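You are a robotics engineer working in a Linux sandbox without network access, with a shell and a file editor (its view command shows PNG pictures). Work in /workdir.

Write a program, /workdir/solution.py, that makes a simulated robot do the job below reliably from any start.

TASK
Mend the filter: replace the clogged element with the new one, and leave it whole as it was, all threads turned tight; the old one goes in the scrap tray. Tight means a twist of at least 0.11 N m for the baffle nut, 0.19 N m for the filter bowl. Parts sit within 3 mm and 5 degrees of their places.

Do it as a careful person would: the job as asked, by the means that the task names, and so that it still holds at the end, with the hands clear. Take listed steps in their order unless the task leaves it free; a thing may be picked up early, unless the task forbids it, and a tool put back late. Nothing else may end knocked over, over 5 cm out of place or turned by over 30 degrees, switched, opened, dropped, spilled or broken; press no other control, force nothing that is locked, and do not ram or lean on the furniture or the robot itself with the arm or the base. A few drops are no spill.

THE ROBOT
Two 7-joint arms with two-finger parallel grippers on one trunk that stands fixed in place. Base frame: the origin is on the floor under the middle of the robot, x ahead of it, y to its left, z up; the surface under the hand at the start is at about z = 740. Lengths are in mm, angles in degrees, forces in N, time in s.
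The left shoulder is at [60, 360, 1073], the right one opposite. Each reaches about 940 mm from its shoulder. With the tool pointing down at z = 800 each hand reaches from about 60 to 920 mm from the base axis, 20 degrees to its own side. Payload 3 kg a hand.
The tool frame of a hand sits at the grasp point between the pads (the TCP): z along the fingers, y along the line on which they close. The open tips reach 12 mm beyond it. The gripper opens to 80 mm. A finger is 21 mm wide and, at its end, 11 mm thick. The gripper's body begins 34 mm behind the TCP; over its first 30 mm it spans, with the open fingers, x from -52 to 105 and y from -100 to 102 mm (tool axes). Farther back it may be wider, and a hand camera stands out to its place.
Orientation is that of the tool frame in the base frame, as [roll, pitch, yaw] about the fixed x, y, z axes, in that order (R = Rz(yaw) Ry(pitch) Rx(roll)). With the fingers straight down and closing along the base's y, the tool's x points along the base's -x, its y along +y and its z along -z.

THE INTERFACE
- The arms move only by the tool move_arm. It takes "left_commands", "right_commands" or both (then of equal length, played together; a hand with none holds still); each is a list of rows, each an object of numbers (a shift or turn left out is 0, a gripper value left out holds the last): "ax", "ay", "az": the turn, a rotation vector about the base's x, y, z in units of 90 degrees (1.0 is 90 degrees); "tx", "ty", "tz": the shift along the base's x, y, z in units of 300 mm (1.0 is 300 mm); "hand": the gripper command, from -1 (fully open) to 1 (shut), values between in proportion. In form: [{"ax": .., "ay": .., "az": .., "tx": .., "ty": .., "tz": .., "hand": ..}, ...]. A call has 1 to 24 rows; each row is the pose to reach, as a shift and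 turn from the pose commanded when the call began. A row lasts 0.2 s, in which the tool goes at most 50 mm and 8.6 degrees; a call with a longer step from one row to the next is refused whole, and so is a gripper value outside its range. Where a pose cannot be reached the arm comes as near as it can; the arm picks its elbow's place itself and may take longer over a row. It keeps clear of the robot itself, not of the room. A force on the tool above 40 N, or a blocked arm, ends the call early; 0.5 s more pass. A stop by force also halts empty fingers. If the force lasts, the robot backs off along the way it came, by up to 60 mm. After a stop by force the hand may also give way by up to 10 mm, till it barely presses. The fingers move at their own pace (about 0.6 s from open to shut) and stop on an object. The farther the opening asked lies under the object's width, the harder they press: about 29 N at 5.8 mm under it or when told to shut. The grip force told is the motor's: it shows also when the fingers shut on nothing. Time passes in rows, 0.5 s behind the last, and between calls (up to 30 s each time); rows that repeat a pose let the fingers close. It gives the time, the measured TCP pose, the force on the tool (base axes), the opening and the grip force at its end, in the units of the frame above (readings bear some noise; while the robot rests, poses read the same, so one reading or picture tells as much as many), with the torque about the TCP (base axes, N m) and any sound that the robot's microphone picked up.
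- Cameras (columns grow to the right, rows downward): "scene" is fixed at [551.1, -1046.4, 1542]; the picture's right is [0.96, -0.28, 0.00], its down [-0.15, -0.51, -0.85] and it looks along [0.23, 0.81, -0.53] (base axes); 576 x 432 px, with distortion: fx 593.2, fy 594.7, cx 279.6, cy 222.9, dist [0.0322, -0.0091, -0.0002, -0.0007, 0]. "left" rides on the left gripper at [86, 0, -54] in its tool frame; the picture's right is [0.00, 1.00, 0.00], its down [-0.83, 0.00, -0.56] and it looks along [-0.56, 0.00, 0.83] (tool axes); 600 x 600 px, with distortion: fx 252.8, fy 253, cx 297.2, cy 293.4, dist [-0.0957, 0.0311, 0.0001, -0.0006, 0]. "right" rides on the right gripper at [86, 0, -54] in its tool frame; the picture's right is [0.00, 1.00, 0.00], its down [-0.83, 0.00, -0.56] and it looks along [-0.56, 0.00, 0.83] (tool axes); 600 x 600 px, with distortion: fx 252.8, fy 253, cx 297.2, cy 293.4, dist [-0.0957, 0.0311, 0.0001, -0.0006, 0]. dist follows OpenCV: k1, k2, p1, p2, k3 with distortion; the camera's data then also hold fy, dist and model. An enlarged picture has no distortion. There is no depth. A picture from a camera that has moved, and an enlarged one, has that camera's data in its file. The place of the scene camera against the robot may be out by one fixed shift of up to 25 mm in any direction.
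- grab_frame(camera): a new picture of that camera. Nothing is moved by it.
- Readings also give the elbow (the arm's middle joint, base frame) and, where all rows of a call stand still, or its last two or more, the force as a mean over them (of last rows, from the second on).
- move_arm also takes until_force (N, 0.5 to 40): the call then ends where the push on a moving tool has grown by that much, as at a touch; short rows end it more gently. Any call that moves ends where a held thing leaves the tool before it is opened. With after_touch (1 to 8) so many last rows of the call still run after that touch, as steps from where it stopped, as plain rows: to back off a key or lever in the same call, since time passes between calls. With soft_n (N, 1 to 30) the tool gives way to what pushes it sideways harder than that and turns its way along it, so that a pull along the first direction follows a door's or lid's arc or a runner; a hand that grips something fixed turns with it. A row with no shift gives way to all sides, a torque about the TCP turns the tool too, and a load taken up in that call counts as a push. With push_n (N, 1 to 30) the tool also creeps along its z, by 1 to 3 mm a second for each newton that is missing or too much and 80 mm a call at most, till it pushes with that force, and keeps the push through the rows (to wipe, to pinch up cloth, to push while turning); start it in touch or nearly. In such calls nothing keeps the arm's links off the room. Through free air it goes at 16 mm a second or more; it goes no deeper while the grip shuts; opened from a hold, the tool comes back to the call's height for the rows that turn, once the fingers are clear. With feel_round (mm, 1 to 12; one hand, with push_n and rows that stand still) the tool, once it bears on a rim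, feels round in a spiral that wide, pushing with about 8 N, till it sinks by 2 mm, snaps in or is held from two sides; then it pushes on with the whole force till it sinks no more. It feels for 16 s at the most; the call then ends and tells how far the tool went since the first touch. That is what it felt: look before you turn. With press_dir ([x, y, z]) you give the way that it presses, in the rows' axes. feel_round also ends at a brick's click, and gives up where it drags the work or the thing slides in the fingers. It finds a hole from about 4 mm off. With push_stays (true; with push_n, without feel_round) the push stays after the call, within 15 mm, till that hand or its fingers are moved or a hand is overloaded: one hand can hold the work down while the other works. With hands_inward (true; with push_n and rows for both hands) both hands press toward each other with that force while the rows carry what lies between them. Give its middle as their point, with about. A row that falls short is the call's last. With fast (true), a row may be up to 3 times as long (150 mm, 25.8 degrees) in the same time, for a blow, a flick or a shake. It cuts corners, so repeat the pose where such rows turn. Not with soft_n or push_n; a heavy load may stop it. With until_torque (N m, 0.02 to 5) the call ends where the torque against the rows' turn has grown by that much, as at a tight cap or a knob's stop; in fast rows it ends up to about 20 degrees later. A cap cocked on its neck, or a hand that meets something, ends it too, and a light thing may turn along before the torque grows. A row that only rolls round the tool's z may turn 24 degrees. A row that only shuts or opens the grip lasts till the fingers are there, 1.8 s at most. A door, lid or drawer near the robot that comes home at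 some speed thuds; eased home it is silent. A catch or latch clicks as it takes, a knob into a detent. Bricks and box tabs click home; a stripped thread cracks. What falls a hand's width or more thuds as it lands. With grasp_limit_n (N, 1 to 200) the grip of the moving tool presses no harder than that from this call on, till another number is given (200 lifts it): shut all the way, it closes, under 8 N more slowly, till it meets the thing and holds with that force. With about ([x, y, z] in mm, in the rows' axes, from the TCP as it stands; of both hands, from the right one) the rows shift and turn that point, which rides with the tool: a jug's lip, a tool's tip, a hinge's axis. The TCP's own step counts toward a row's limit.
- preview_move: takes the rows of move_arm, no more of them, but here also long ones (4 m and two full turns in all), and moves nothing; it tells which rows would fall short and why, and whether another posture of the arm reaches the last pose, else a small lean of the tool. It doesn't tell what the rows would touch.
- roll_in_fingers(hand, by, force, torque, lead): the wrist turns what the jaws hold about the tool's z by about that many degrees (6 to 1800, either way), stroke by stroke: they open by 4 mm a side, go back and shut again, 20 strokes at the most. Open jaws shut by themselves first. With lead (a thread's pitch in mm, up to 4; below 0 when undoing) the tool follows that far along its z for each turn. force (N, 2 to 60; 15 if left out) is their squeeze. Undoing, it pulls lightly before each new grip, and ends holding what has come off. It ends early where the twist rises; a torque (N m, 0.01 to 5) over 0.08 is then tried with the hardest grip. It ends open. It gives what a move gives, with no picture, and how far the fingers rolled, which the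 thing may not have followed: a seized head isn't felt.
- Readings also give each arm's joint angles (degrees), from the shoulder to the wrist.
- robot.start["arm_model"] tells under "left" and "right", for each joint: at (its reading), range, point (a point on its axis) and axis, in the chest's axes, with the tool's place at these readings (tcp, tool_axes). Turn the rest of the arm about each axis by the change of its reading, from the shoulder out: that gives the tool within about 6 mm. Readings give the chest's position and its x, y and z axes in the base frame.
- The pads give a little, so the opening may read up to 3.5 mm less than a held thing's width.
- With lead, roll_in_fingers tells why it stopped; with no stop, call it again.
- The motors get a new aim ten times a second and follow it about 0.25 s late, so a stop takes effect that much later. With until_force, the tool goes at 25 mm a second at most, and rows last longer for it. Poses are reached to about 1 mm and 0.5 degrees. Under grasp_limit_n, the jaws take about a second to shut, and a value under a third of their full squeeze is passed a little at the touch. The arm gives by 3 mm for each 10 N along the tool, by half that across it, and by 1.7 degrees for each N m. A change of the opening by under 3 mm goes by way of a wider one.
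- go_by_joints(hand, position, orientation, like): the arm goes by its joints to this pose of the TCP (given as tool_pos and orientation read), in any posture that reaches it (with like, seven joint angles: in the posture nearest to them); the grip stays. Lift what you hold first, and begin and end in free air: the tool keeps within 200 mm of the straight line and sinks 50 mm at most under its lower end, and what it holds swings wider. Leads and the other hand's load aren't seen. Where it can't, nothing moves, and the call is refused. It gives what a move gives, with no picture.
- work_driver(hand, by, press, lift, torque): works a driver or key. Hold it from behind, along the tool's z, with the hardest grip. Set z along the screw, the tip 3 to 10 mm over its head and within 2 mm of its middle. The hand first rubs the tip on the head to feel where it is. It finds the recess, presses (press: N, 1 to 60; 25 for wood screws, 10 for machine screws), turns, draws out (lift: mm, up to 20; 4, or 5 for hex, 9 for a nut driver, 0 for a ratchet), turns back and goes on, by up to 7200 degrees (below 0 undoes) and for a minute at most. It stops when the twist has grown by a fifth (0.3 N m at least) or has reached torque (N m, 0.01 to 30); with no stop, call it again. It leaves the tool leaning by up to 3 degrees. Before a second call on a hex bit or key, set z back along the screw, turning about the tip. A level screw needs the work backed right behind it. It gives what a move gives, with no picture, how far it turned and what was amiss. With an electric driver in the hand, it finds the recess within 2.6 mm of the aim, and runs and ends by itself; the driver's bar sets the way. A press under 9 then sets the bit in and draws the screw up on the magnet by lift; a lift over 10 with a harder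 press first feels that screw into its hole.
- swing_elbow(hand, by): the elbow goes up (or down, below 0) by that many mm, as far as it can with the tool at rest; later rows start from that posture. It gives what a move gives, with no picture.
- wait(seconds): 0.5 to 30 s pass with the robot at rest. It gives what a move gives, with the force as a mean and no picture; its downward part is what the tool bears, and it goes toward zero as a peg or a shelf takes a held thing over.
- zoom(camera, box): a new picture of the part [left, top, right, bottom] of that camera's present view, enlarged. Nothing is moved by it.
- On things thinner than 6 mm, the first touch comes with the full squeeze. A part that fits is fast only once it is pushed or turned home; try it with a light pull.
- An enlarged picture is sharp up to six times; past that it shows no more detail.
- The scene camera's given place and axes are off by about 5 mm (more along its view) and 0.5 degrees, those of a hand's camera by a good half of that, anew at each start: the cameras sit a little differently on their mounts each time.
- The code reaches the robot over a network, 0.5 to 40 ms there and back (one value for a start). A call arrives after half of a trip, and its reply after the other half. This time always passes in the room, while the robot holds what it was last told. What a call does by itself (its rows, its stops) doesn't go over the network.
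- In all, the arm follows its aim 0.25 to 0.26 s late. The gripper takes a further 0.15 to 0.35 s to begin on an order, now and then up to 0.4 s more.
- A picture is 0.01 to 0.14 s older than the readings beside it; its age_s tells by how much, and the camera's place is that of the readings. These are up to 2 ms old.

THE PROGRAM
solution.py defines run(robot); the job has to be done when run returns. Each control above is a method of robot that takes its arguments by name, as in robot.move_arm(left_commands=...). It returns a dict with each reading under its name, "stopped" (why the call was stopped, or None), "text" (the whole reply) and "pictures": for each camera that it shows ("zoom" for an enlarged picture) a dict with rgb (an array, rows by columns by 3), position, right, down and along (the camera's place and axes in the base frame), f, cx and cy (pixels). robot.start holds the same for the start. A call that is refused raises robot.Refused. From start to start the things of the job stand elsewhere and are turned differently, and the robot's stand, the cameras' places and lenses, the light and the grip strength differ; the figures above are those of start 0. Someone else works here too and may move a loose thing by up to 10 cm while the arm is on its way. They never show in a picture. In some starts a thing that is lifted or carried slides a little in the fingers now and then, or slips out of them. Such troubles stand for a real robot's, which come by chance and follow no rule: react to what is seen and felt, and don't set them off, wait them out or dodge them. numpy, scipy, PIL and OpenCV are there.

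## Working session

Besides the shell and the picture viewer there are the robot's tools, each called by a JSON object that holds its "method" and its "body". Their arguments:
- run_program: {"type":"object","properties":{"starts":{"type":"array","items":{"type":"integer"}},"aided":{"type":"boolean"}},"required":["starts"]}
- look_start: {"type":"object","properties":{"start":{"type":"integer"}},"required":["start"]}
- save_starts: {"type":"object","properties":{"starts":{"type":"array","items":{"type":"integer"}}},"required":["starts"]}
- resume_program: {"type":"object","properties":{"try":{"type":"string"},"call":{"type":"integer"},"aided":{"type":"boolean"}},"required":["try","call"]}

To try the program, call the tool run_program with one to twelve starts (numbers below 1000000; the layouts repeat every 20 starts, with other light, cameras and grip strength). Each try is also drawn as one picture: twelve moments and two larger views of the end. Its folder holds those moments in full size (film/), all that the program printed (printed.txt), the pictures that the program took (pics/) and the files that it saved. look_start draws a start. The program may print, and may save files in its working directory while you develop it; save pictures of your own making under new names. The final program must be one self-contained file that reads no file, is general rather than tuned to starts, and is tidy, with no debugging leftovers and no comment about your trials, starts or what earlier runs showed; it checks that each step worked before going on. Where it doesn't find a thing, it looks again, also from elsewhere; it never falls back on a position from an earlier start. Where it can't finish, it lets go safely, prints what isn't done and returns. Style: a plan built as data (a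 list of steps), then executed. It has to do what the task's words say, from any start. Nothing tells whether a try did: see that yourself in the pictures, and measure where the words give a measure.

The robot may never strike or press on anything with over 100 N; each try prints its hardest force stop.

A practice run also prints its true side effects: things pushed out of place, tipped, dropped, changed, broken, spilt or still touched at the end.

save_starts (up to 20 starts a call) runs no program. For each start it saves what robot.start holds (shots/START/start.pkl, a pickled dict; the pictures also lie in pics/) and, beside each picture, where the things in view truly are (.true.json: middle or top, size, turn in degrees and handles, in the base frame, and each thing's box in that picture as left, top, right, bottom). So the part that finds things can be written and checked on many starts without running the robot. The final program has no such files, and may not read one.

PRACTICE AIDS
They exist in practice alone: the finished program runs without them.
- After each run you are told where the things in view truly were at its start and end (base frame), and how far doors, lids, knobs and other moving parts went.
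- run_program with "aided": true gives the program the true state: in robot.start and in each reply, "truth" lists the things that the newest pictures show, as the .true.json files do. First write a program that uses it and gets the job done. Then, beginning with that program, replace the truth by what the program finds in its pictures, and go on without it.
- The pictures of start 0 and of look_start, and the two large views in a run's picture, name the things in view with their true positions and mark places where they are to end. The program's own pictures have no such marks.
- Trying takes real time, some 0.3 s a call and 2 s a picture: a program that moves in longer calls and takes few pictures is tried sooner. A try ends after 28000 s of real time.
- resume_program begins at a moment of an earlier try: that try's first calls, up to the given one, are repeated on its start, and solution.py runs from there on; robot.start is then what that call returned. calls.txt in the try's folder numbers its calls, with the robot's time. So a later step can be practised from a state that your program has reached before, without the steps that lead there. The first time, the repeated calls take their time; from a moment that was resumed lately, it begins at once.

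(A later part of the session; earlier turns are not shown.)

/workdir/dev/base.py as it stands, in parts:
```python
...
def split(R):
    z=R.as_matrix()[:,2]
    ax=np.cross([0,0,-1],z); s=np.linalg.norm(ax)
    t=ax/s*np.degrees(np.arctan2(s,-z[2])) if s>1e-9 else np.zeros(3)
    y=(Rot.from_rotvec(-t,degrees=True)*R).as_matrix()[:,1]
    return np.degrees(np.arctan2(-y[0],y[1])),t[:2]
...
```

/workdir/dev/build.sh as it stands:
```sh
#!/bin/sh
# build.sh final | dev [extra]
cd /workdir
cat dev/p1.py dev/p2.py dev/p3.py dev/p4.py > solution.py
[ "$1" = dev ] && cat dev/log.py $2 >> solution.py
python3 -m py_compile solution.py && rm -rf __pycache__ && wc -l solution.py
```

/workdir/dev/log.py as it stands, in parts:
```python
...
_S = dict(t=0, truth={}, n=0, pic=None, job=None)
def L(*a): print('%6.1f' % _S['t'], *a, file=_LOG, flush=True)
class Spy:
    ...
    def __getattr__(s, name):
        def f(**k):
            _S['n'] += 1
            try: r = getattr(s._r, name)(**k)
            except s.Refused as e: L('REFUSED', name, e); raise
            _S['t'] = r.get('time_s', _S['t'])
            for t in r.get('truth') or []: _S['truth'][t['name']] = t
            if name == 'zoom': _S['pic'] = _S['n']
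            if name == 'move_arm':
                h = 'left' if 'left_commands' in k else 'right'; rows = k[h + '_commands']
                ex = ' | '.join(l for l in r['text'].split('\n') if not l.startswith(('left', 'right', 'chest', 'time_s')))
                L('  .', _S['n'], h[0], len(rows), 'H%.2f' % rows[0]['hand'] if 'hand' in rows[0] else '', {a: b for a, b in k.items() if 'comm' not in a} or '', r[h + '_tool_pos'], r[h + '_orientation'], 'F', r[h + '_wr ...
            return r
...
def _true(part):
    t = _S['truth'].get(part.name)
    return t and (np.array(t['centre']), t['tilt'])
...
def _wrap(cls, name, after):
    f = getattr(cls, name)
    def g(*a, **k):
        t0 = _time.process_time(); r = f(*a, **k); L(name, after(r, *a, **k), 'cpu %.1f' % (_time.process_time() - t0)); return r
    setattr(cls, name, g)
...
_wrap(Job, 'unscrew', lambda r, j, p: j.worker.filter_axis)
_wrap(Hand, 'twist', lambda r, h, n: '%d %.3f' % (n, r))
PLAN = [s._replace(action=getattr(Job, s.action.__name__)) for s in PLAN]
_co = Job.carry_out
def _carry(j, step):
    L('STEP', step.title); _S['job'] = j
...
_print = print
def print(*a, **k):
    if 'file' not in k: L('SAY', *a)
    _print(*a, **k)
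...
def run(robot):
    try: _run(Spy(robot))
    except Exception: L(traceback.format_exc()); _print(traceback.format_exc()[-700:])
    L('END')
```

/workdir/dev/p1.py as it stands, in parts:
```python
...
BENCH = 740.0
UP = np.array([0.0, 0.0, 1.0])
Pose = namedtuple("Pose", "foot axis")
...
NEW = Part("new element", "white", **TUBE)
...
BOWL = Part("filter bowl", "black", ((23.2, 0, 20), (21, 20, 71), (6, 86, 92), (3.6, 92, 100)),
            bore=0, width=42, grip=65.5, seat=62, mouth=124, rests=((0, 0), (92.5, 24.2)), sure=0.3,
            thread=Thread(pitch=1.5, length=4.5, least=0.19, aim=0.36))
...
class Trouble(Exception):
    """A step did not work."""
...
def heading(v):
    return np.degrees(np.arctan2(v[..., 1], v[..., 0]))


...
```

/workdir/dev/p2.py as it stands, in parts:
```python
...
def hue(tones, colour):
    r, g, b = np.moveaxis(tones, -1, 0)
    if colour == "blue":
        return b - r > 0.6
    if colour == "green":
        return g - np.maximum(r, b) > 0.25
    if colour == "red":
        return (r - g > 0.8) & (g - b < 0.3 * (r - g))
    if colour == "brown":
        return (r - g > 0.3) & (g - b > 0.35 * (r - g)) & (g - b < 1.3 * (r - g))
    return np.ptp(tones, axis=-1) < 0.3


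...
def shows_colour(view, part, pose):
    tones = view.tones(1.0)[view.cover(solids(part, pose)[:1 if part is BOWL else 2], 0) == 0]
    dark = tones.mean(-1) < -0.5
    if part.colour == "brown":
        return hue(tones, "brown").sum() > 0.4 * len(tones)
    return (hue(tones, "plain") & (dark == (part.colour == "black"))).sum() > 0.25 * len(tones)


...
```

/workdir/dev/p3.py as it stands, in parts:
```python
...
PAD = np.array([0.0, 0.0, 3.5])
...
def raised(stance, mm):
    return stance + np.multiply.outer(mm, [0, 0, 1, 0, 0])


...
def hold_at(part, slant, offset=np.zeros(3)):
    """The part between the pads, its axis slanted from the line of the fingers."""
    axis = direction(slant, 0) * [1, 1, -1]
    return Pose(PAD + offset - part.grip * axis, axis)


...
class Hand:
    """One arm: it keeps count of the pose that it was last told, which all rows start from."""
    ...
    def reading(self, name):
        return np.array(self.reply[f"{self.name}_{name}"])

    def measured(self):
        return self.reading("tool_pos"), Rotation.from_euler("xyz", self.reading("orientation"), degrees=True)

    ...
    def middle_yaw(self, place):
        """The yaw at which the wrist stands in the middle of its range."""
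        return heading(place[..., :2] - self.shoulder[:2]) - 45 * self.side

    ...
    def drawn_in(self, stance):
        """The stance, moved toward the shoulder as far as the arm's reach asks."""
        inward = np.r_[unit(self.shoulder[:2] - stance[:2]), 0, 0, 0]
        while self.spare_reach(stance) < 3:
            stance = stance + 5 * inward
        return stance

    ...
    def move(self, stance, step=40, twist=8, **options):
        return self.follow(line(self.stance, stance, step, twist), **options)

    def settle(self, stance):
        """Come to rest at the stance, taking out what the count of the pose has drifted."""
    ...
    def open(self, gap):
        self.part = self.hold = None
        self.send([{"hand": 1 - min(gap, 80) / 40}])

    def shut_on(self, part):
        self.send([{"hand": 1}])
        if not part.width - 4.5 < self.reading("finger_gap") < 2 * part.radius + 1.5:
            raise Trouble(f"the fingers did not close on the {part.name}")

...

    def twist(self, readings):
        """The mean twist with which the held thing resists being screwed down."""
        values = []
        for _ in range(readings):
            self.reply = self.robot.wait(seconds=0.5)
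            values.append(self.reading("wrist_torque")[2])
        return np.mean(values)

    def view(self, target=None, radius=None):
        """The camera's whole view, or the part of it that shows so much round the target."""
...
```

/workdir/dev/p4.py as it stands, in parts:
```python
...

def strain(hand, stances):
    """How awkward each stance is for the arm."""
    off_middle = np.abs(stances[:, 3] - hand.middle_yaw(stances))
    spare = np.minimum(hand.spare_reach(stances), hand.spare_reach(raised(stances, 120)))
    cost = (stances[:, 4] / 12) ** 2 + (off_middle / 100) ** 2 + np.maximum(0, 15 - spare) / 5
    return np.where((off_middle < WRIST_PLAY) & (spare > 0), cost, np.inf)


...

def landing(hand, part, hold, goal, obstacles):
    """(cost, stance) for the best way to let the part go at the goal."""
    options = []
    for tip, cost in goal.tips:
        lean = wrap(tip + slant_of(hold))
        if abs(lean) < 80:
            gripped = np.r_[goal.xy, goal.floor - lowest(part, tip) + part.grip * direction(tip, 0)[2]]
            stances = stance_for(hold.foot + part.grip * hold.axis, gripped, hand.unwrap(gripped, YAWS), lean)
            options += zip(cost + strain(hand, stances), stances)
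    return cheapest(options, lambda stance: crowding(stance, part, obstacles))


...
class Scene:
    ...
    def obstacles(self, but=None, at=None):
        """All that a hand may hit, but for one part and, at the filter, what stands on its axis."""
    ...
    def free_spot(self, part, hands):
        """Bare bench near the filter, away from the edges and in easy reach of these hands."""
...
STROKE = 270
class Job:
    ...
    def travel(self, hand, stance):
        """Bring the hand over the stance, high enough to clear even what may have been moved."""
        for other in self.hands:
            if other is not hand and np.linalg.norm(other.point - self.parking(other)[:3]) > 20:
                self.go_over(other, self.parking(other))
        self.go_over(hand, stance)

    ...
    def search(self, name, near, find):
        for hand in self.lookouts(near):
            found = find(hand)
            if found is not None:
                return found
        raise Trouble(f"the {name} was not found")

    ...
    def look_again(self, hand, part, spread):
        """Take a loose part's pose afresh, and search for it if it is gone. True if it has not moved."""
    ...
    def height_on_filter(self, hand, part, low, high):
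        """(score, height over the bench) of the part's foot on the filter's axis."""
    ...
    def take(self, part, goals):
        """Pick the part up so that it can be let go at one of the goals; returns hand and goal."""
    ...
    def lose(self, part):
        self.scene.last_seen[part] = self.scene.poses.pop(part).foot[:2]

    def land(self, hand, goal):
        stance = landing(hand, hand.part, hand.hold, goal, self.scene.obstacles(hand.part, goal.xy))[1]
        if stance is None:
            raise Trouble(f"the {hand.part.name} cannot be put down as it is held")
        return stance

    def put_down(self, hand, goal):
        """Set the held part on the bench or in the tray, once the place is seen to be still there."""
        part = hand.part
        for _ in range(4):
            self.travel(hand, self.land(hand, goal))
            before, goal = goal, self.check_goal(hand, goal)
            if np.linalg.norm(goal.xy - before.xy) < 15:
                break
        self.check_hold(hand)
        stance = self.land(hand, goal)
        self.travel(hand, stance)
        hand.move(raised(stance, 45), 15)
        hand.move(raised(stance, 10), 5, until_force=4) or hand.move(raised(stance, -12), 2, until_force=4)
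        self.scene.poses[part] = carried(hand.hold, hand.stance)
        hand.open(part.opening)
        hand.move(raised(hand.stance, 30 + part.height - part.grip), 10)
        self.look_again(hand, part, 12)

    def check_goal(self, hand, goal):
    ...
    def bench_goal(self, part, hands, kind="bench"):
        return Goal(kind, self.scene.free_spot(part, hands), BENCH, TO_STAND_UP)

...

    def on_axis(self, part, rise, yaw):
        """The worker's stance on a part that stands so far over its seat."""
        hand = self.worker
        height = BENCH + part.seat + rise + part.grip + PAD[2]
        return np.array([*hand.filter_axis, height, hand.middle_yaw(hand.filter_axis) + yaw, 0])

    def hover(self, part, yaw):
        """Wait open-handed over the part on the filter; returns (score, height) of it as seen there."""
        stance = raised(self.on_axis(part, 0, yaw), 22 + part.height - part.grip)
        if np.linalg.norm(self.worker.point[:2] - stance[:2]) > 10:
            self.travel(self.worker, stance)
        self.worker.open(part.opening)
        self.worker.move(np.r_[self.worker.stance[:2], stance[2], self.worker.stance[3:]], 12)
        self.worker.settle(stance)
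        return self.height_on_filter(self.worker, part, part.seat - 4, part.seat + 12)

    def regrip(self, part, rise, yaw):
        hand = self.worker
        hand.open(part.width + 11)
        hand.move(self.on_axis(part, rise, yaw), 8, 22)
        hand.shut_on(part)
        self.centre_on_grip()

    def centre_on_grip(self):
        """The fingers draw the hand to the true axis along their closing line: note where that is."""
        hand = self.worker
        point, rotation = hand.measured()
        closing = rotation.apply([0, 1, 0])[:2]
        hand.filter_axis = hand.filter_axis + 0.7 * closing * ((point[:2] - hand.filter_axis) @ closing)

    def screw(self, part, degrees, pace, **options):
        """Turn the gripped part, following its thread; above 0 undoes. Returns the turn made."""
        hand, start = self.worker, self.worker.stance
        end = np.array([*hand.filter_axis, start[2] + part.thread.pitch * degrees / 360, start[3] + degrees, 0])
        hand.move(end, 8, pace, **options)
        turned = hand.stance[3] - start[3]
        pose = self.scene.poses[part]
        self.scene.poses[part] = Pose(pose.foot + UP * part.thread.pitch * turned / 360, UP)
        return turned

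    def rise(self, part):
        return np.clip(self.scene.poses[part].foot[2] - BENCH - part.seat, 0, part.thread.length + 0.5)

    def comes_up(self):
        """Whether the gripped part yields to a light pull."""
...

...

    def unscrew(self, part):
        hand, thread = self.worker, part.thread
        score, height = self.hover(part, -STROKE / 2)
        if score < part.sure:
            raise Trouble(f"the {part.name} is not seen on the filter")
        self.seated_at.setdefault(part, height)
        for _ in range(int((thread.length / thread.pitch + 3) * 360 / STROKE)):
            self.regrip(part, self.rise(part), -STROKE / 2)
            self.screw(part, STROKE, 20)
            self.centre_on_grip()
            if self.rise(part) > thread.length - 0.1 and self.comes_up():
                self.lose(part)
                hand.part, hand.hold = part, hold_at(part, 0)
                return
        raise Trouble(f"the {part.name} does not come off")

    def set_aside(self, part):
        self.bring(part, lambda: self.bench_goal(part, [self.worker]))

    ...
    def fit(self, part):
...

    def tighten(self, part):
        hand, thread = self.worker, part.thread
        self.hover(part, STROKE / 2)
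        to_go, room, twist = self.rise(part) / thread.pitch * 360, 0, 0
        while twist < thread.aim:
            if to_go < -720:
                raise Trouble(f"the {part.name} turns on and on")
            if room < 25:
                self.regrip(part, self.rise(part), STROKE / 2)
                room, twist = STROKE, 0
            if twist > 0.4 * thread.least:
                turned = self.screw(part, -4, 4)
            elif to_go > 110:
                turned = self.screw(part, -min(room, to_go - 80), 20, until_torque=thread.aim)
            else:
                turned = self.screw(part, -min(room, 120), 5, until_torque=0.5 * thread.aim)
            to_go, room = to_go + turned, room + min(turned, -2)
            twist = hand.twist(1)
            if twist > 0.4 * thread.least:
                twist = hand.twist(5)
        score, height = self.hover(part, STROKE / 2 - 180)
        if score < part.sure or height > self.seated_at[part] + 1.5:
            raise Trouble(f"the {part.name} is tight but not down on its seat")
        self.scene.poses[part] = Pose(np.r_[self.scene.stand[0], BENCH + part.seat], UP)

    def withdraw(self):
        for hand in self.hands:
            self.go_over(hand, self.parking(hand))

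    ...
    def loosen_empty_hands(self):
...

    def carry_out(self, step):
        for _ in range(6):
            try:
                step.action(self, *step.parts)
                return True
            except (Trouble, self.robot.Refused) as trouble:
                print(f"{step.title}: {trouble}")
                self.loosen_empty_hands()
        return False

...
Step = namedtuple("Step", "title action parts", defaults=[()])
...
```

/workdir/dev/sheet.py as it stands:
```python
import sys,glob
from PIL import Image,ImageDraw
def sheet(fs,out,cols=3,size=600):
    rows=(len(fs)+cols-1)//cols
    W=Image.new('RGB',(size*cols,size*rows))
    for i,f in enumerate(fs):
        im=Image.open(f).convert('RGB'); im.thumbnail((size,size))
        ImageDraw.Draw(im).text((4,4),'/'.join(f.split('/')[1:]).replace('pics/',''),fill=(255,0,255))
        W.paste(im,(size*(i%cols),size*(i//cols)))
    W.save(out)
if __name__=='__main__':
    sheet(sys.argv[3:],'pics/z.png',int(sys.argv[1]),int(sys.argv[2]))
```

View /workdir/pics/z.png

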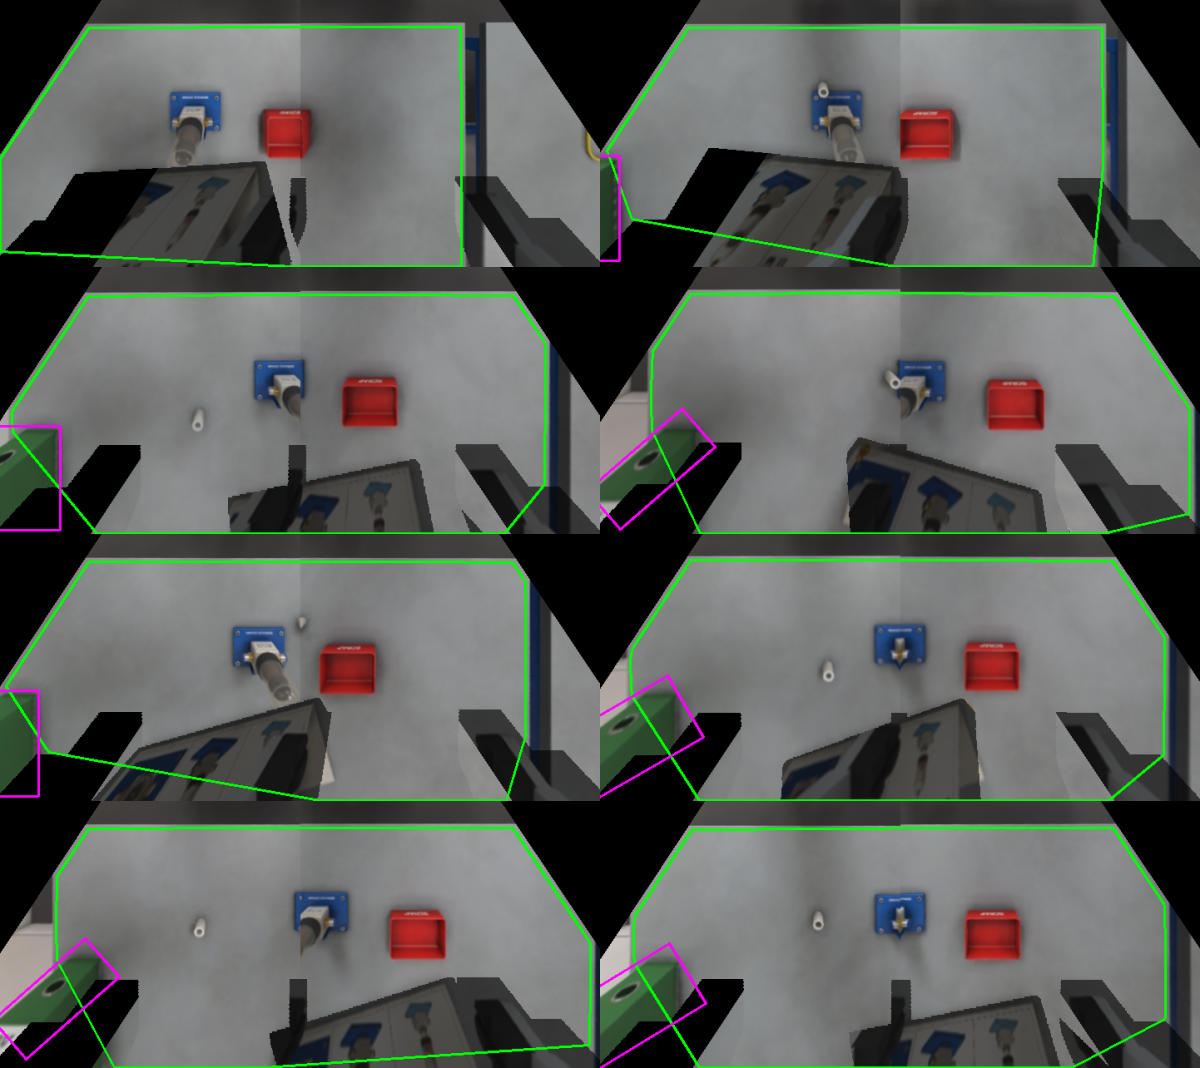

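```bash
cd /workdir && sed -n 3,12p runs/012_start7/calls.txt | tr '\n' ';'; echo; cat > dev/pic.py <<'E'
import sys,glob,re
def name(run,n):
    calls=[l.split() for l in open(f'runs/{run}/calls.txt')]
    k=sum(1 for c in calls[:n] if c[-1]=='zoom')
    return sorted(glob.glob(f'runs/{run}/pics/*_zoom.png'),key=lambda f:int(re.findall(r'(\d+)_zoom',f)[0]))[k-1]
if __name__=='__main__':
    print(*[name(a.split(':')[0],int(a.split(':')[1])) for a in sys.argv[1:]])
E
F=$(python3 dev/pic.py 012_start7:24 012_start13:137 012_start13:138 012_start13:139 012_start2:137 012_start2:178 012_start2:159 012_start1:13); echo $F; python3 dev/sheet.py 4 380 $F
```

```text
3 3.0 s zoom;4 3.1 s zoom;5 5.2 s zoom;6 5.2 s zoom;7 6.0 s zoom;8 6.2 s zoom;9 6.4 s zoom;10 7.5 s zoom;11 8.2 s zoom;12 11.0 s move_arm;
runs/012_start7/pics/029_zoom.png runs/012_start13/pics/167_zoom.png runs/012_start13/pics/168_zoom.png runs/012_start13/pics/169_zoom.png runs/012_start2/pics/168_zoom.png runs/012_start2/pics/214_zoom.png runs/012_start2/pics/193_zoom.png runs/012_start1/pics/014_zoom.png
```

View /workdir/pics/z.png

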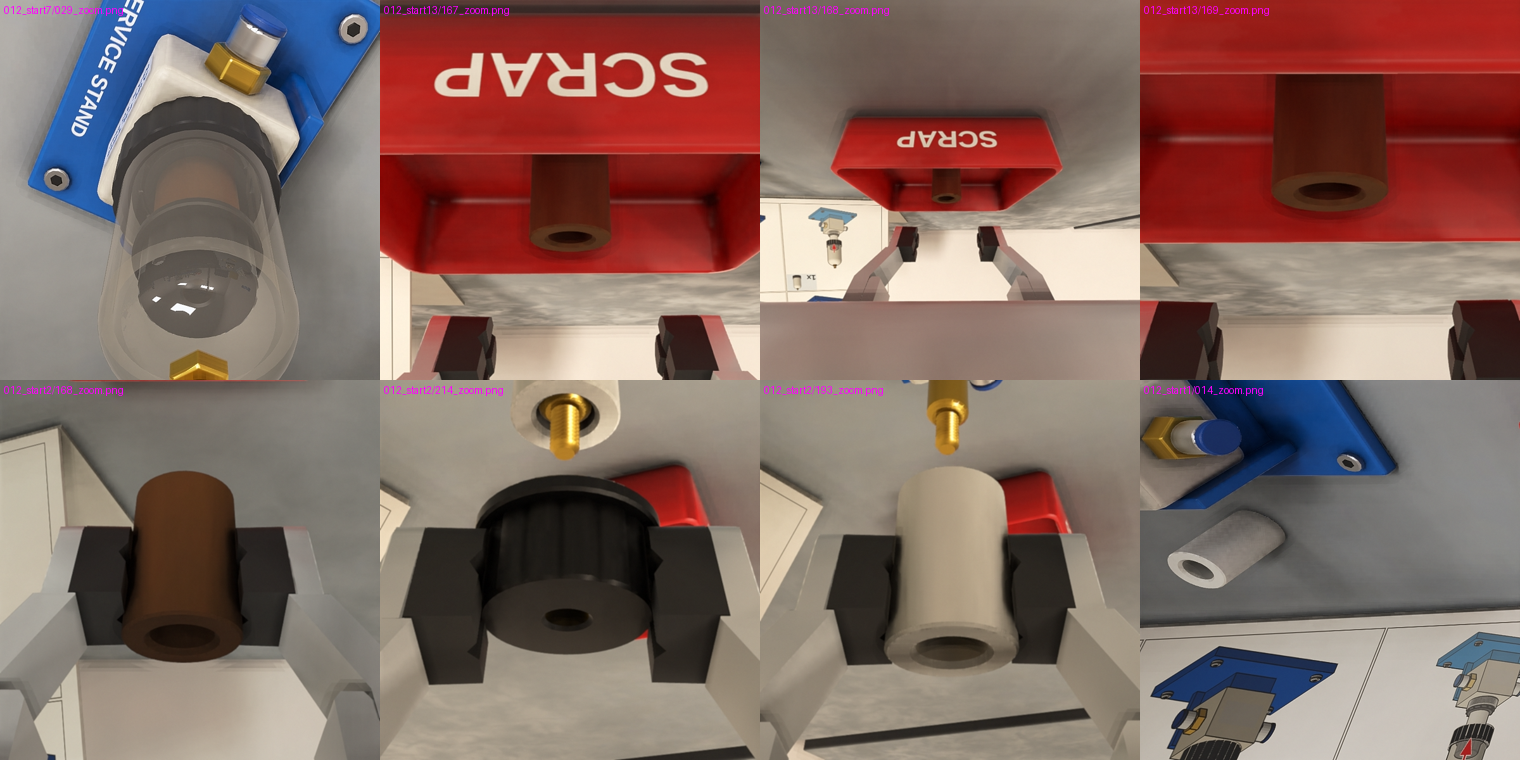

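```bash
cd /workdir && rm -rf runs/012_start{2,3,4,17,18}/film runs/00[2-5]_* && python3 - <<'E'
s=open('dev/p4.py').read()
def rep(a,b):
    global s
    assert s.count(a)==1,(s.count(a),a); s=s.replace(a,b)
def between(a,b,new):
    global s
    i=s.index(a); j=s.index(b,i); s=s[:i]+new+s[j:]
rep('''def strain(hand, stances):''','''def strain(hand, stances, slack=0):''')
rep("& (spare > 0), cost","& (spare > -slack), cost")
rep("def landing(hand, part, hold, goal, obstacles):","def landing(hand, part, hold, goal, obstacles, slack=0):")
rep("zip(cost + strain(hand, stances), stances)","zip(cost + strain(hand, stances, slack), stances)")
rep('''        stance = landing(hand, hand.part, hand.hold, goal, self.scene.obstacles(hand.part, goal.xy))[1]
''','''        stance = landing(hand, hand.part, hand.hold, goal, self.scene.obstacles(hand.part, goal.xy), 5)[1]
''')
rep('''            before, goal = goal, self.check_goal(hand, goal)
            if np.linalg.norm(goal.xy - before.xy) < 15:
                break
''','''            checked = self.check_goal(hand, goal)
            if np.linalg.norm(checked.xy - goal.xy) < 10:
                break
            goal = checked
''')
rep('''        hand.move(raised(hand.stance, 30 + part.height - part.grip), 10)
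        self.look_again(hand, part, 12)
''','''        self.travel(hand, hand.drawn_in(raised(hand.stance * [1, 1, 1, 1, 0], 80)))
        self.look_again(hand, part, 12)
''')
between("    def on_axis(","    def centre_on_grip",'''    def on_axis(self, part, rise, yaw):
        """The worker's stance on a part that stands so far over its seat."""
        hand = self.worker
        height = BENCH + part.seat + rise + part.grip + PAD[2]
        return np.array([*hand.filter_axis, height, hand.middle_yaw(hand.filter_axis) + yaw, 0])

    def inspect(self, part):
        """From just over the part on the filter: the height of its foot over the bench."""
        hand, stance = self.worker, raised(self.on_axis(part, 0, 0), 25 + part.height - part.grip)
        if np.linalg.norm(hand.point[:2] - stance[:2]) > 10:
            self.travel(hand, stance)
        hand.open(part.opening)
        hand.move(raised(hand.stance, stance[2] - hand.stance[2]), 12)
        hand.settle(stance)
        score, height = self.height_on_filter(hand, part, part.seat - 4, part.seat + 12)
        if score < part.sure:
            raise Trouble(f"the {part.name} is not seen on the filter")
        return height

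    def regrip(self, part, yaw):
        hand = self.worker
        hand.open(part.width + 11)
        hand.move(self.on_axis(part, self.rise(part), yaw), 8, 22)
        hand.shut_on(part)
        self.centre_on_grip()

''')
between("    def screw(","    def rise(",'''    def screw(self, part, degrees, **options):
        """Turn the gripped part, following its thread; above 0 undoes. True if stopped early."""
        hand, start, lead = self.worker, self.worker.stance, part.thread.pitch / 360
        end = np.array([*hand.filter_axis, start[2] + lead * degrees, start[3] + degrees, 0])
        stopped = hand.move(end, 8, 20, **options)
        self.scene.poses[part] = Pose(self.scene.poses[part].foot + UP * lead * (hand.stance[3] - start[3]), UP)
        return stopped

    def run_down(self, part):
        """Screw the part down in long strokes, to just short of its seat."""
        while (to_go := self.rise(part) / part.thread.pitch * 360 - 50) > 5:
            self.regrip(part, STROKE / 2)
            if self.screw(part, -min(STROKE, to_go), until_torque=part.thread.aim):
                return

    def nip_up(self, part):
        """Turn the part on by a few degrees at a time. True once it bears the twist aimed at."""
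        hand, aim = self.worker, part.thread.aim
        for _ in range(2):
            self.regrip(part, STROKE / 2)
            last_yaw, twist = hand.stance[3] - STROKE, 0
            while hand.stance[3] > last_yaw:
                self.screw(part, -4 if twist > 0.08 else -9)
                twist = hand.reading("wrist_torque")[2]
                if twist > 0.8 * aim and hand.mean_twist() > aim:
                    return True
        return False

''')
between("    def unscrew(","    def set_aside",'''    def unscrew(self, part):
        hand, thread = self.worker, part.thread
        self.seated_at.setdefault(part, self.inspect(part))
        for _ in range(int((thread.length / thread.pitch + 3) * 360 / STROKE)):
            self.regrip(part, -STROKE / 2)
            self.screw(part, STROKE)
            self.centre_on_grip()
            if self.rise(part) > thread.length - 0.1 and self.comes_up():
                self.lose(part)
                hand.part, hand.hold = part, hold_at(part, 0)
                return
        raise Trouble(f"the {part.name} does not come off")

''')
between("    def tighten(","    def withdraw",'''    def tighten(self, part):
        self.inspect(part)
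        self.run_down(part)
        tight = self.nip_up(part)
        rise = self.inspect(part) - self.seated_at[part]
        self.scene.poses[part] = Pose(np.r_[self.scene.stand[0], BENCH + part.seat + max(rise, 0)], UP)
        if rise > 1.5:
            self.unscrew(part)
            self.fit(part)
            raise Trouble(f"the {part.name} did not run down to its seat and was started afresh")
        if not tight:
            raise Trouble(f"the {part.name} is not yet tight")

''')
open('dev/p4.py','w').write(s)
s=open('dev/p3.py').read()
rep("def twist(self, readings):","def mean_twist(self):"); rep("range(readings)","range(6)")
open('dev/p3.py','w').write(s)
s=open('dev/p2.py').read()
rep('''        return (r - g > 0.3) & (g - b > 0.35 * (r - g)) & (g - b < 1.3 * (r - g))''','''        return (r - g > 0.3) & (g - b > 0.3 * (r - g)) & (g - b < 1.3 * (r - g))''')
rep('''.sum() > 0.25 * len(tones)''','''.sum() > 0.12 * len(tones)''')
open('dev/p2.py','w').write(s)
s=open('dev/log.py').read()
rep("_wrap(Hand, 'twist', lambda r, h, n: '%d %.3f' % (n, r))","_wrap(Hand, 'mean_twist', lambda r, h: '%.3f' % r)\n_wrap(Job, 'survey', lambda r, j: '%s %s %s' % (j.scene.stand, j.scene.tray, [(b.centre, b.half, heading(b.axes[:, 0])) for b in j.scene.furniture]))")
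rep("            _S['n'] += 1\n","            _S['n'] += 1\n            if _S['n'] > 650 or _S['t'] > 1100: raise RuntimeError('dev cap')\n")
rep("_co = Job.carry_out\n","""_view = Hand.view; _META = {}
def _v(h, *a):
    v = _view(h, *a); p, R = h.measured()
    _META[_S['n']] = dict(hand=h.name, mount=h.mount, grey=h.grey, point=p, rot=R.as_rotvec(), gap=h.reading('finger_gap'), truth=dict(_S['truth']), part=h.part and h.part.name, hold=h.hold and tuple(h.hold), axis=h.filter_axis)
    return v
Hand.view = _v
_co = Job.carry_out
""")
rep("    L('END')","    L('END'); pickle.dump(_META, open('meta.pkl', 'wb'))")
open('dev/log.py','w').write(s)
E
cat > dev/x1.py <<'E'
def _exp(j):
    part = BOWL if int(j.robot.start['left_tool_pos'][0]) % 2 else NEW
    _print(part.name)
    if part is BOWL: j.unscrew(part)
    t0 = _S['t']
    while _S['t'] < t0 + 230:
        try:
            h = j.worker if j.worker.part else j.take(part, lambda: [j.bench_goal(part, [j.worker])])[0]
            xy = j.scene.free_spot(part, [h])
            while _S['t'] < t0 + 230:
                for d in ((0, 0, 30, 0, 0), (-20, -h.side * -60, 130, 20, 0)):
                    st = np.array([*xy, BENCH + 110 + part.grip, h.middle_yaw(xy), 0]) + d
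                    j.travel(h, st); h.move(st)
                h.view(h.point, 40); p, R = h.measured(); c, tilt = _true(part)
                L('HOLD', part.name, R.inv().apply(c - p), tilt, h.reading('finger_gap'))
        except Trouble as e:
            print(e); L('at', h.point); j.loosen_empty_hands(); h.view(); L('LANDED', _true(part))
PLAN = PLAN[:2] + [Step('x', _exp)]
E
dev/build.sh dev dev/x1.py
```

```text
1456 solution.py
```

{"method": "run_program", "body": {"starts": [0,3,20,23,26,30,35,36,39,45], "aided": true}}

```text
start 0: the program ran to its end; ended at 60 s after 63 calls; force stops 0; side effects: none; picture: runs/013_start0/film.png
truly, at the start (base frame, mm): new element middle [836.0, -291.0, 756.0], turned 19.0 degrees; baffle nut middle [765.0, -100.0, 856.0], turned -90.0 degrees; filter bowl middle [765.0, -100.0, 852.0], turned -90.0 degrees; clogged element middle [765.0, -100.0, 832.0], turned -90.0 degrees; scrap tray top [805.0, 120.0, 744.0], turned -90.0 degrees
truly, at the end (base frame, mm): new element middle [836.0, -291.0, 756.0], turned 19.0 degrees; baffle nut middle [765.0, -100.0, 856.0], turned -90.0 degrees; filter bowl middle [765.0, -100.0, 852.0], turned -90.0 degrees; clogged element middle [765.0, -100.0, 832.0], turned -90.0 degrees; scrap tray top [805.0, 120.0, 744.0], turned -90.0 degrees
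filter bowl
x: row 1 steps farther than a row can; nothing moved
filter bowl
x: row 1 steps farther than a row can; nothing moved
filter bowl
x: row 1 steps farther than a row can; nothing moved
filter bowl
x: row 1 steps farther than a row can; nothing moved
filter bowl
x: row 1 steps farther than a row can; nothing moved
filter bowl
x: row 1 steps farther than a row can; nothing moved
Not done: x.

start 3: the program ran to its end; ended at 63 s after 65 calls; force stops 0; side effects: none; picture: runs/013_start3/film.png
truly, at the start (base frame, mm): new element middle [767.0, -306.0, 756.0], turned -76.0 degrees; baffle nut middle [765.0, -150.0, 856.0], turned -90.0 degrees; filter bowl middle [765.0, -150.0, 852.0], turned -90.0 degrees; clogged element middle [765.0, -150.0, 832.0], turned -90.0 degrees; scrap tray top [805.0, 70.0, 744.0], turned -90.0 degrees
truly, at the end (base frame, mm): new element middle [767.0, -306.0, 756.0], turned -76.0 degrees; baffle nut middle [765.0, -150.0, 856.0], turned -90.0 degrees; filter bowl middle [765.0, -150.0, 852.0], turned -90.0 degrees; clogged element middle [765.0, -150.0, 832.0], turned -90.0 degrees; scrap tray top [805.0, 70.0, 744.0], turned -90.0 degrees
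filter bowl
x: row 1 steps farther than a row can; nothing moved
filter bowl
x: row 1 steps farther than a row can; nothing moved
filter bowl
x: row 1 steps farther than a row can; nothing moved
filter bowl
x: row 1 steps farther than a row can; nothing moved
filter bowl
x: row 1 steps farther than a row can; nothing moved
filter bowl
x: row 1 steps farther than a row can; nothing moved
Not done: x.

start 20: the program ran to its end; ended at 255 s after 254 calls; force stops 0; side effects: af new is still touched; picture: runs/013_start20/film.png
truly, at the start (base frame, mm): new element middle [836.0, -291.0, 756.0], turned 19.0 degrees; baffle nut middle [765.0, -100.0, 856.0], turned -90.0 degrees; filter bowl middle [765.0, -100.0, 852.0], turned -90.0 degrees; clogged element middle [765.0, -100.0, 832.0], turned -90.0 degrees; scrap tray top [805.0, 120.0, 744.0], turned -90.0 degrees
truly, at the end (base frame, mm): new element middle [740.0, -330.0, 994.0], turned 41.0 degrees; baffle nut middle [765.0, -100.0, 856.0], turned -90.0 degrees; filter bowl middle [765.0, -100.0, 852.0], turned -90.0 degrees; clogged element middle [765.0, -100.0, 832.0], turned -90.0 degrees; scrap tray top [805.0, 120.0, 744.0], turned -90.0 degrees; leaflet middle [1034.0, -155.0, 873.0], turned -83.0 degrees
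new element
The filter is mended.

start 23: the program ran to its end; ended at 265 s after 241 calls; force stops 0; side effects: af new is still touched; picture: runs/013_start23/film.png
truly, at the start (base frame, mm): new element middle [767.0, -306.0, 756.0], turned -76.0 degrees; baffle nut middle [765.0, -150.0, 856.0], turned -90.0 degrees; filter bowl middle [765.0, -150.0, 852.0], turned -90.0 degrees; clogged element middle [765.0, -150.0, 832.0], turned -90.0 degrees; scrap tray top [805.0, 70.0, 744.0], turned -90.0 degrees
truly, at the end (base frame, mm): new element middle [752.0, -362.0, 751.0], turned -23.0 degrees; baffle nut middle [765.0, -150.0, 856.0], turned -90.0 degrees; filter bowl middle [765.0, -150.0, 852.0], turned -90.0 degrees; clogged element middle [765.0, -150.0, 832.0], turned -90.0 degrees; scrap tray top [805.0, 70.0, 744.0], turned -90.0 degrees; leaflet middle [1050.0, -156.0, 873.0], turned -91.0 degrees; scrap tray middle [805.0, 70.0, 757.0], turned -90.0 degrees
new element
the new element slipped out of the fingers
the new element slipped out of the fingers
the new element slipped out of the fingers
the new element slipped out of the fingers
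The filter is mended.

start 26: the program ran to its end; ended at 252 s after 248 calls; force stops 0; side effects: af new is still touched; picture: runs/013_start26/film.png
truly, at the start (base frame, mm): new element middle [731.0, -219.0, 756.0], turned -64.0 degrees; baffle nut middle [765.0, 0.0, 856.0], turned -90.0 degrees; filter bowl middle [765.0, 0.0, 852.0], turned -90.0 degrees; clogged element middle [765.0, 0.0, 832.0], turned -90.0 degrees; scrap tray top [805.0, 220.0, 744.0], turned -90.0 degrees
truly, at the end (base frame, mm): new element middle [742.0, -241.0, 992.0], turned -80.0 degrees; baffle nut middle [765.0, 0.0, 856.0], turned -90.0 degrees; filter bowl middle [765.0, 0.0, 852.0], turned -90.0 degrees; clogged element middle [765.0, 0.0, 832.0], turned -90.0 degrees; scrap tray top [805.0, 220.0, 744.0], turned -90.0 degrees; scrap tray middle [805.0, 220.0, 757.0], turned -90.0 degrees; ring binder middle [1025.0, -570.0, 899.0], turned -90.0 degrees
new element
the new element slipped out of the fingers
the new element slipped out of the fingers
The filter is mended.

start 30: the program ran to its end; ended at 256 s after 253 calls; force stops 0; side effects: af new is still touched; picture: runs/013_start30/film.png
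truly, at the start (base frame, mm): new element middle [834.0, -226.0, 756.0], turned -20.0 degrees; baffle nut middle [765.0, -50.0, 856.0], turned -90.0 degrees; filter bowl middle [765.0, -50.0, 852.0], turned -90.0 degrees; clogged element middle [765.0, -50.0, 832.0], turned -90.0 degrees; scrap tray top [805.0, 170.0, 744.0], turned -90.0 degrees
truly, at the end (base frame, mm): new element middle [740.0, -285.0, 992.0], turned 24.0 degrees; baffle nut middle [765.0, -50.0, 856.0], turned -90.0 degrees; filter bowl middle [765.0, -50.0, 852.0], turned -90.0 degrees; clogged element middle [765.0, -50.0, 832.0], turned -90.0 degrees; scrap tray top [805.0, 170.0, 744.0], turned -90.0 degrees; leaflet middle [1024.0, -58.0, 873.0], turned -82.0 degrees; ring binder middle [1025.0, -620.0, 899.0], turned -90.0 degrees
new element
the new element slipped out of the fingers
The filter is mended.

start 35: the program ran to its end; ended at 552 s after 650 calls; force stops 0; side effects: none; picture: runs/013_start35/film.png
truly, at the start (base frame, mm): new element middle [847.0, -242.0, 756.0], turned 175.0 degrees; baffle nut middle [765.0, -50.0, 856.0], turned -90.0 degrees; filter bowl middle [765.0, -50.0, 852.0], turned -90.0 degrees; clogged element middle [765.0, -50.0, 832.0], turned -90.0 degrees; scrap tray top [805.0, 170.0, 744.0], turned -90.0 degrees
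truly, at the end (base frame, mm): new element middle [846.0, -134.0, 752.0], turned -37.0 degrees; baffle nut middle [765.0, -50.0, 856.0], turned -90.0 degrees; filter bowl middle [765.0, -50.0, 852.0], turned -90.0 degrees; clogged element middle [765.0, -50.0, 832.0], turned -90.0 degrees; scrap tray top [805.0, 170.0, 744.0], turned -90.0 degrees; scrap tray middle [805.0, 170.0, 757.0], turned -90.0 degrees
 can take it
the new element lies where no hand can take it
the new element lies where no hand can take it
the new element lies where no hand can take it
the new element lies where no hand can take it
the new element lies where no hand can take it
the new element lies where no hand can take it
the new element lies where no hand can take it
the new element lies where no hand can take it
the new element lies where no hand can take it
the new element lies where no hand can take it
the new element lies where no hand can take it
the new element lies where no hand can take it
the new element lies where no hand can take it
the new element lies where no hand can take it
the new element lies where no hand can take it
the new element lies where no hand can take it
the new element lies where no hand can take it
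the new element lies where no hand can take it
the new element lies where no hand can take it
the new element lies where no hand can take it
the new element lies where no hand can take it
the new element lies where no hand can take it
the new element lies where no hand can take it
the new element lies where no hand can take it
the new element lies where no hand can take it
the new element lies where no hand can take it
the new element lies where no hand can take it
the new element lies where no hand can take it
the new element lies where no hand can take it
the new element lies where no hand can take it
the new element lies where no hand can take it
the new element lies where no hand can take it
the new element lies where no hand can take it
the new element lies where no hand can take it
the new element lies where no hand can take it
the new element lies where no hand can take it
the new element lies where no hand can take it
the new element lies where no hand can take it
^^^^^^^^^^^^^^^^^^^
  File "solution.py", line 1455, in _exp
    print(e); L('at', h.point); j.loosen_empty_hands(); h.view(); L('LANDED', _true(part))
                                                        ~~~~~~^^
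  File "solution.py", line 1421, in _v
    v = _view(h, *a); p, R = h.measured()
  File "solution.py", line 709, in view
    return View(self.robot.zoom(camera=self.name, box=box)["pictures"]["zoom"], self.mount, self.grey)
                ~~~~~~~~~~~~~~~^^^^^^^^^^^^^^^^^^^^^^^^^^^
  File "solution.py", line 1382, in f
    if _S['n'] > 650 or _S['t'] > 1100: raise RuntimeError('dev cap')
                                        ^^^^^^^^^^^^^^^^^^^^^^^^^^^^^
RuntimeError: dev cap

start 36: the program ran to its end; ended at 266 s after 239 calls; force stops 0; side effects: af new is still touched; picture: runs/013_start36/film.png
truly, at the start (base frame, mm): new element middle [666.0, -261.0, 756.0], turned -17.0 degrees; baffle nut middle [765.0, -100.0, 856.0], turned -90.0 degrees; filter bowl middle [765.0, -100.0, 852.0], turned -90.0 degrees; clogged element middle [765.0, -100.0, 832.0], turned -90.0 degrees; scrap tray top [805.0, 120.0, 744.0], turned -90.0 degrees
truly, at the end (base frame, mm): new element middle [722.0, -379.0, 752.0], turned -16.0 degrees; baffle nut middle [765.0, -100.0, 856.0], turned -90.0 degrees; filter bowl middle [765.0, -100.0, 852.0], turned -90.0 degrees; clogged element middle [765.0, -100.0, 832.0], turned -90.0 degrees; scrap tray top [805.0, 120.0, 744.0], turned -90.0 degrees; ring binder middle [1025.0, -670.0, 899.0], turned -90.0 degrees
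new element
the new element slipped out of the fingers
the new element slipped out of the fingers
the new element slipped out of the fingers
The filter is mended.

start 39: the program ran to its end; ended at 59 s after 62 calls; force stops 0; side effects: none; picture: runs/013_start39/film.png
truly, at the start (base frame, mm): new element middle [668.0, -285.0, 756.0], turned -174.0 degrees; baffle nut middle [765.0, -50.0, 856.0], turned -90.0 degrees; filter bowl middle [765.0, -50.0, 852.0], turned -90.0 degrees; clogged element middle [765.0, -50.0, 832.0], turned -90.0 degrees; scrap tray top [805.0, 170.0, 744.0], turned -90.0 degrees
truly, at the end (base frame, mm): new element middle [668.0, -285.0, 756.0], turned -174.0 degrees; baffle nut middle [765.0, -50.0, 856.0], turned -90.0 degrees; filter bowl middle [765.0, -50.0, 852.0], turned -90.0 degrees; clogged element middle [765.0, -50.0, 832.0], turned -90.0 degrees; scrap tray top [805.0, 170.0, 744.0], turned -90.0 degrees
filter bowl
x: row 1 steps farther than a row can; nothing moved
filter bowl
x: row 1 steps farther than a row can; nothing moved
filter bowl
x: row 1 steps farther than a row can; nothing moved
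filter bowl
x: row 1 steps farther than a row can; nothing moved
filter bowl
x: row 1 steps farther than a row can; nothing moved
filter bowl
x: row 1 steps farther than a row can; nothing moved
Not done: x.

start 45: the program ran to its end; ended at 253 s after 243 calls; force stops 0; side effects: af new is still touched; picture: runs/013_start45/film.png
truly, at the start (base frame, mm): new element middle [774.0, -250.0, 756.0], turned -71.0 degrees; baffle nut middle [765.0, -100.0, 856.0], turned -90.0 degrees; filter bowl middle [765.0, -100.0, 852.0], turned -90.0 degrees; clogged element middle [765.0, -100.0, 832.0], turned -90.0 degrees; scrap tray top [805.0, 120.0, 744.0], turned -90.0 degrees; scrap tray middle [805.0, 120.0, 757.0], turned -90.0 degrees
truly, at the end (base frame, mm): new element middle [739.0, -330.0, 995.0], turned -82.0 degrees; baffle nut middle [765.0, -100.0, 856.0], turned -90.0 degrees; filter bowl middle [765.0, -100.0, 852.0], turned -90.0 degrees; clogged element middle [765.0, -100.0, 832.0], turned -90.0 degrees; scrap tray top [805.0, 120.0, 744.0], turned -90.0 degrees; leaflet middle [990.0, -181.0, 873.0], turned -79.0 degrees
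new element
the new element slipped out of the fingers
the new element slipped out of the fingers
The filter is mended.
```

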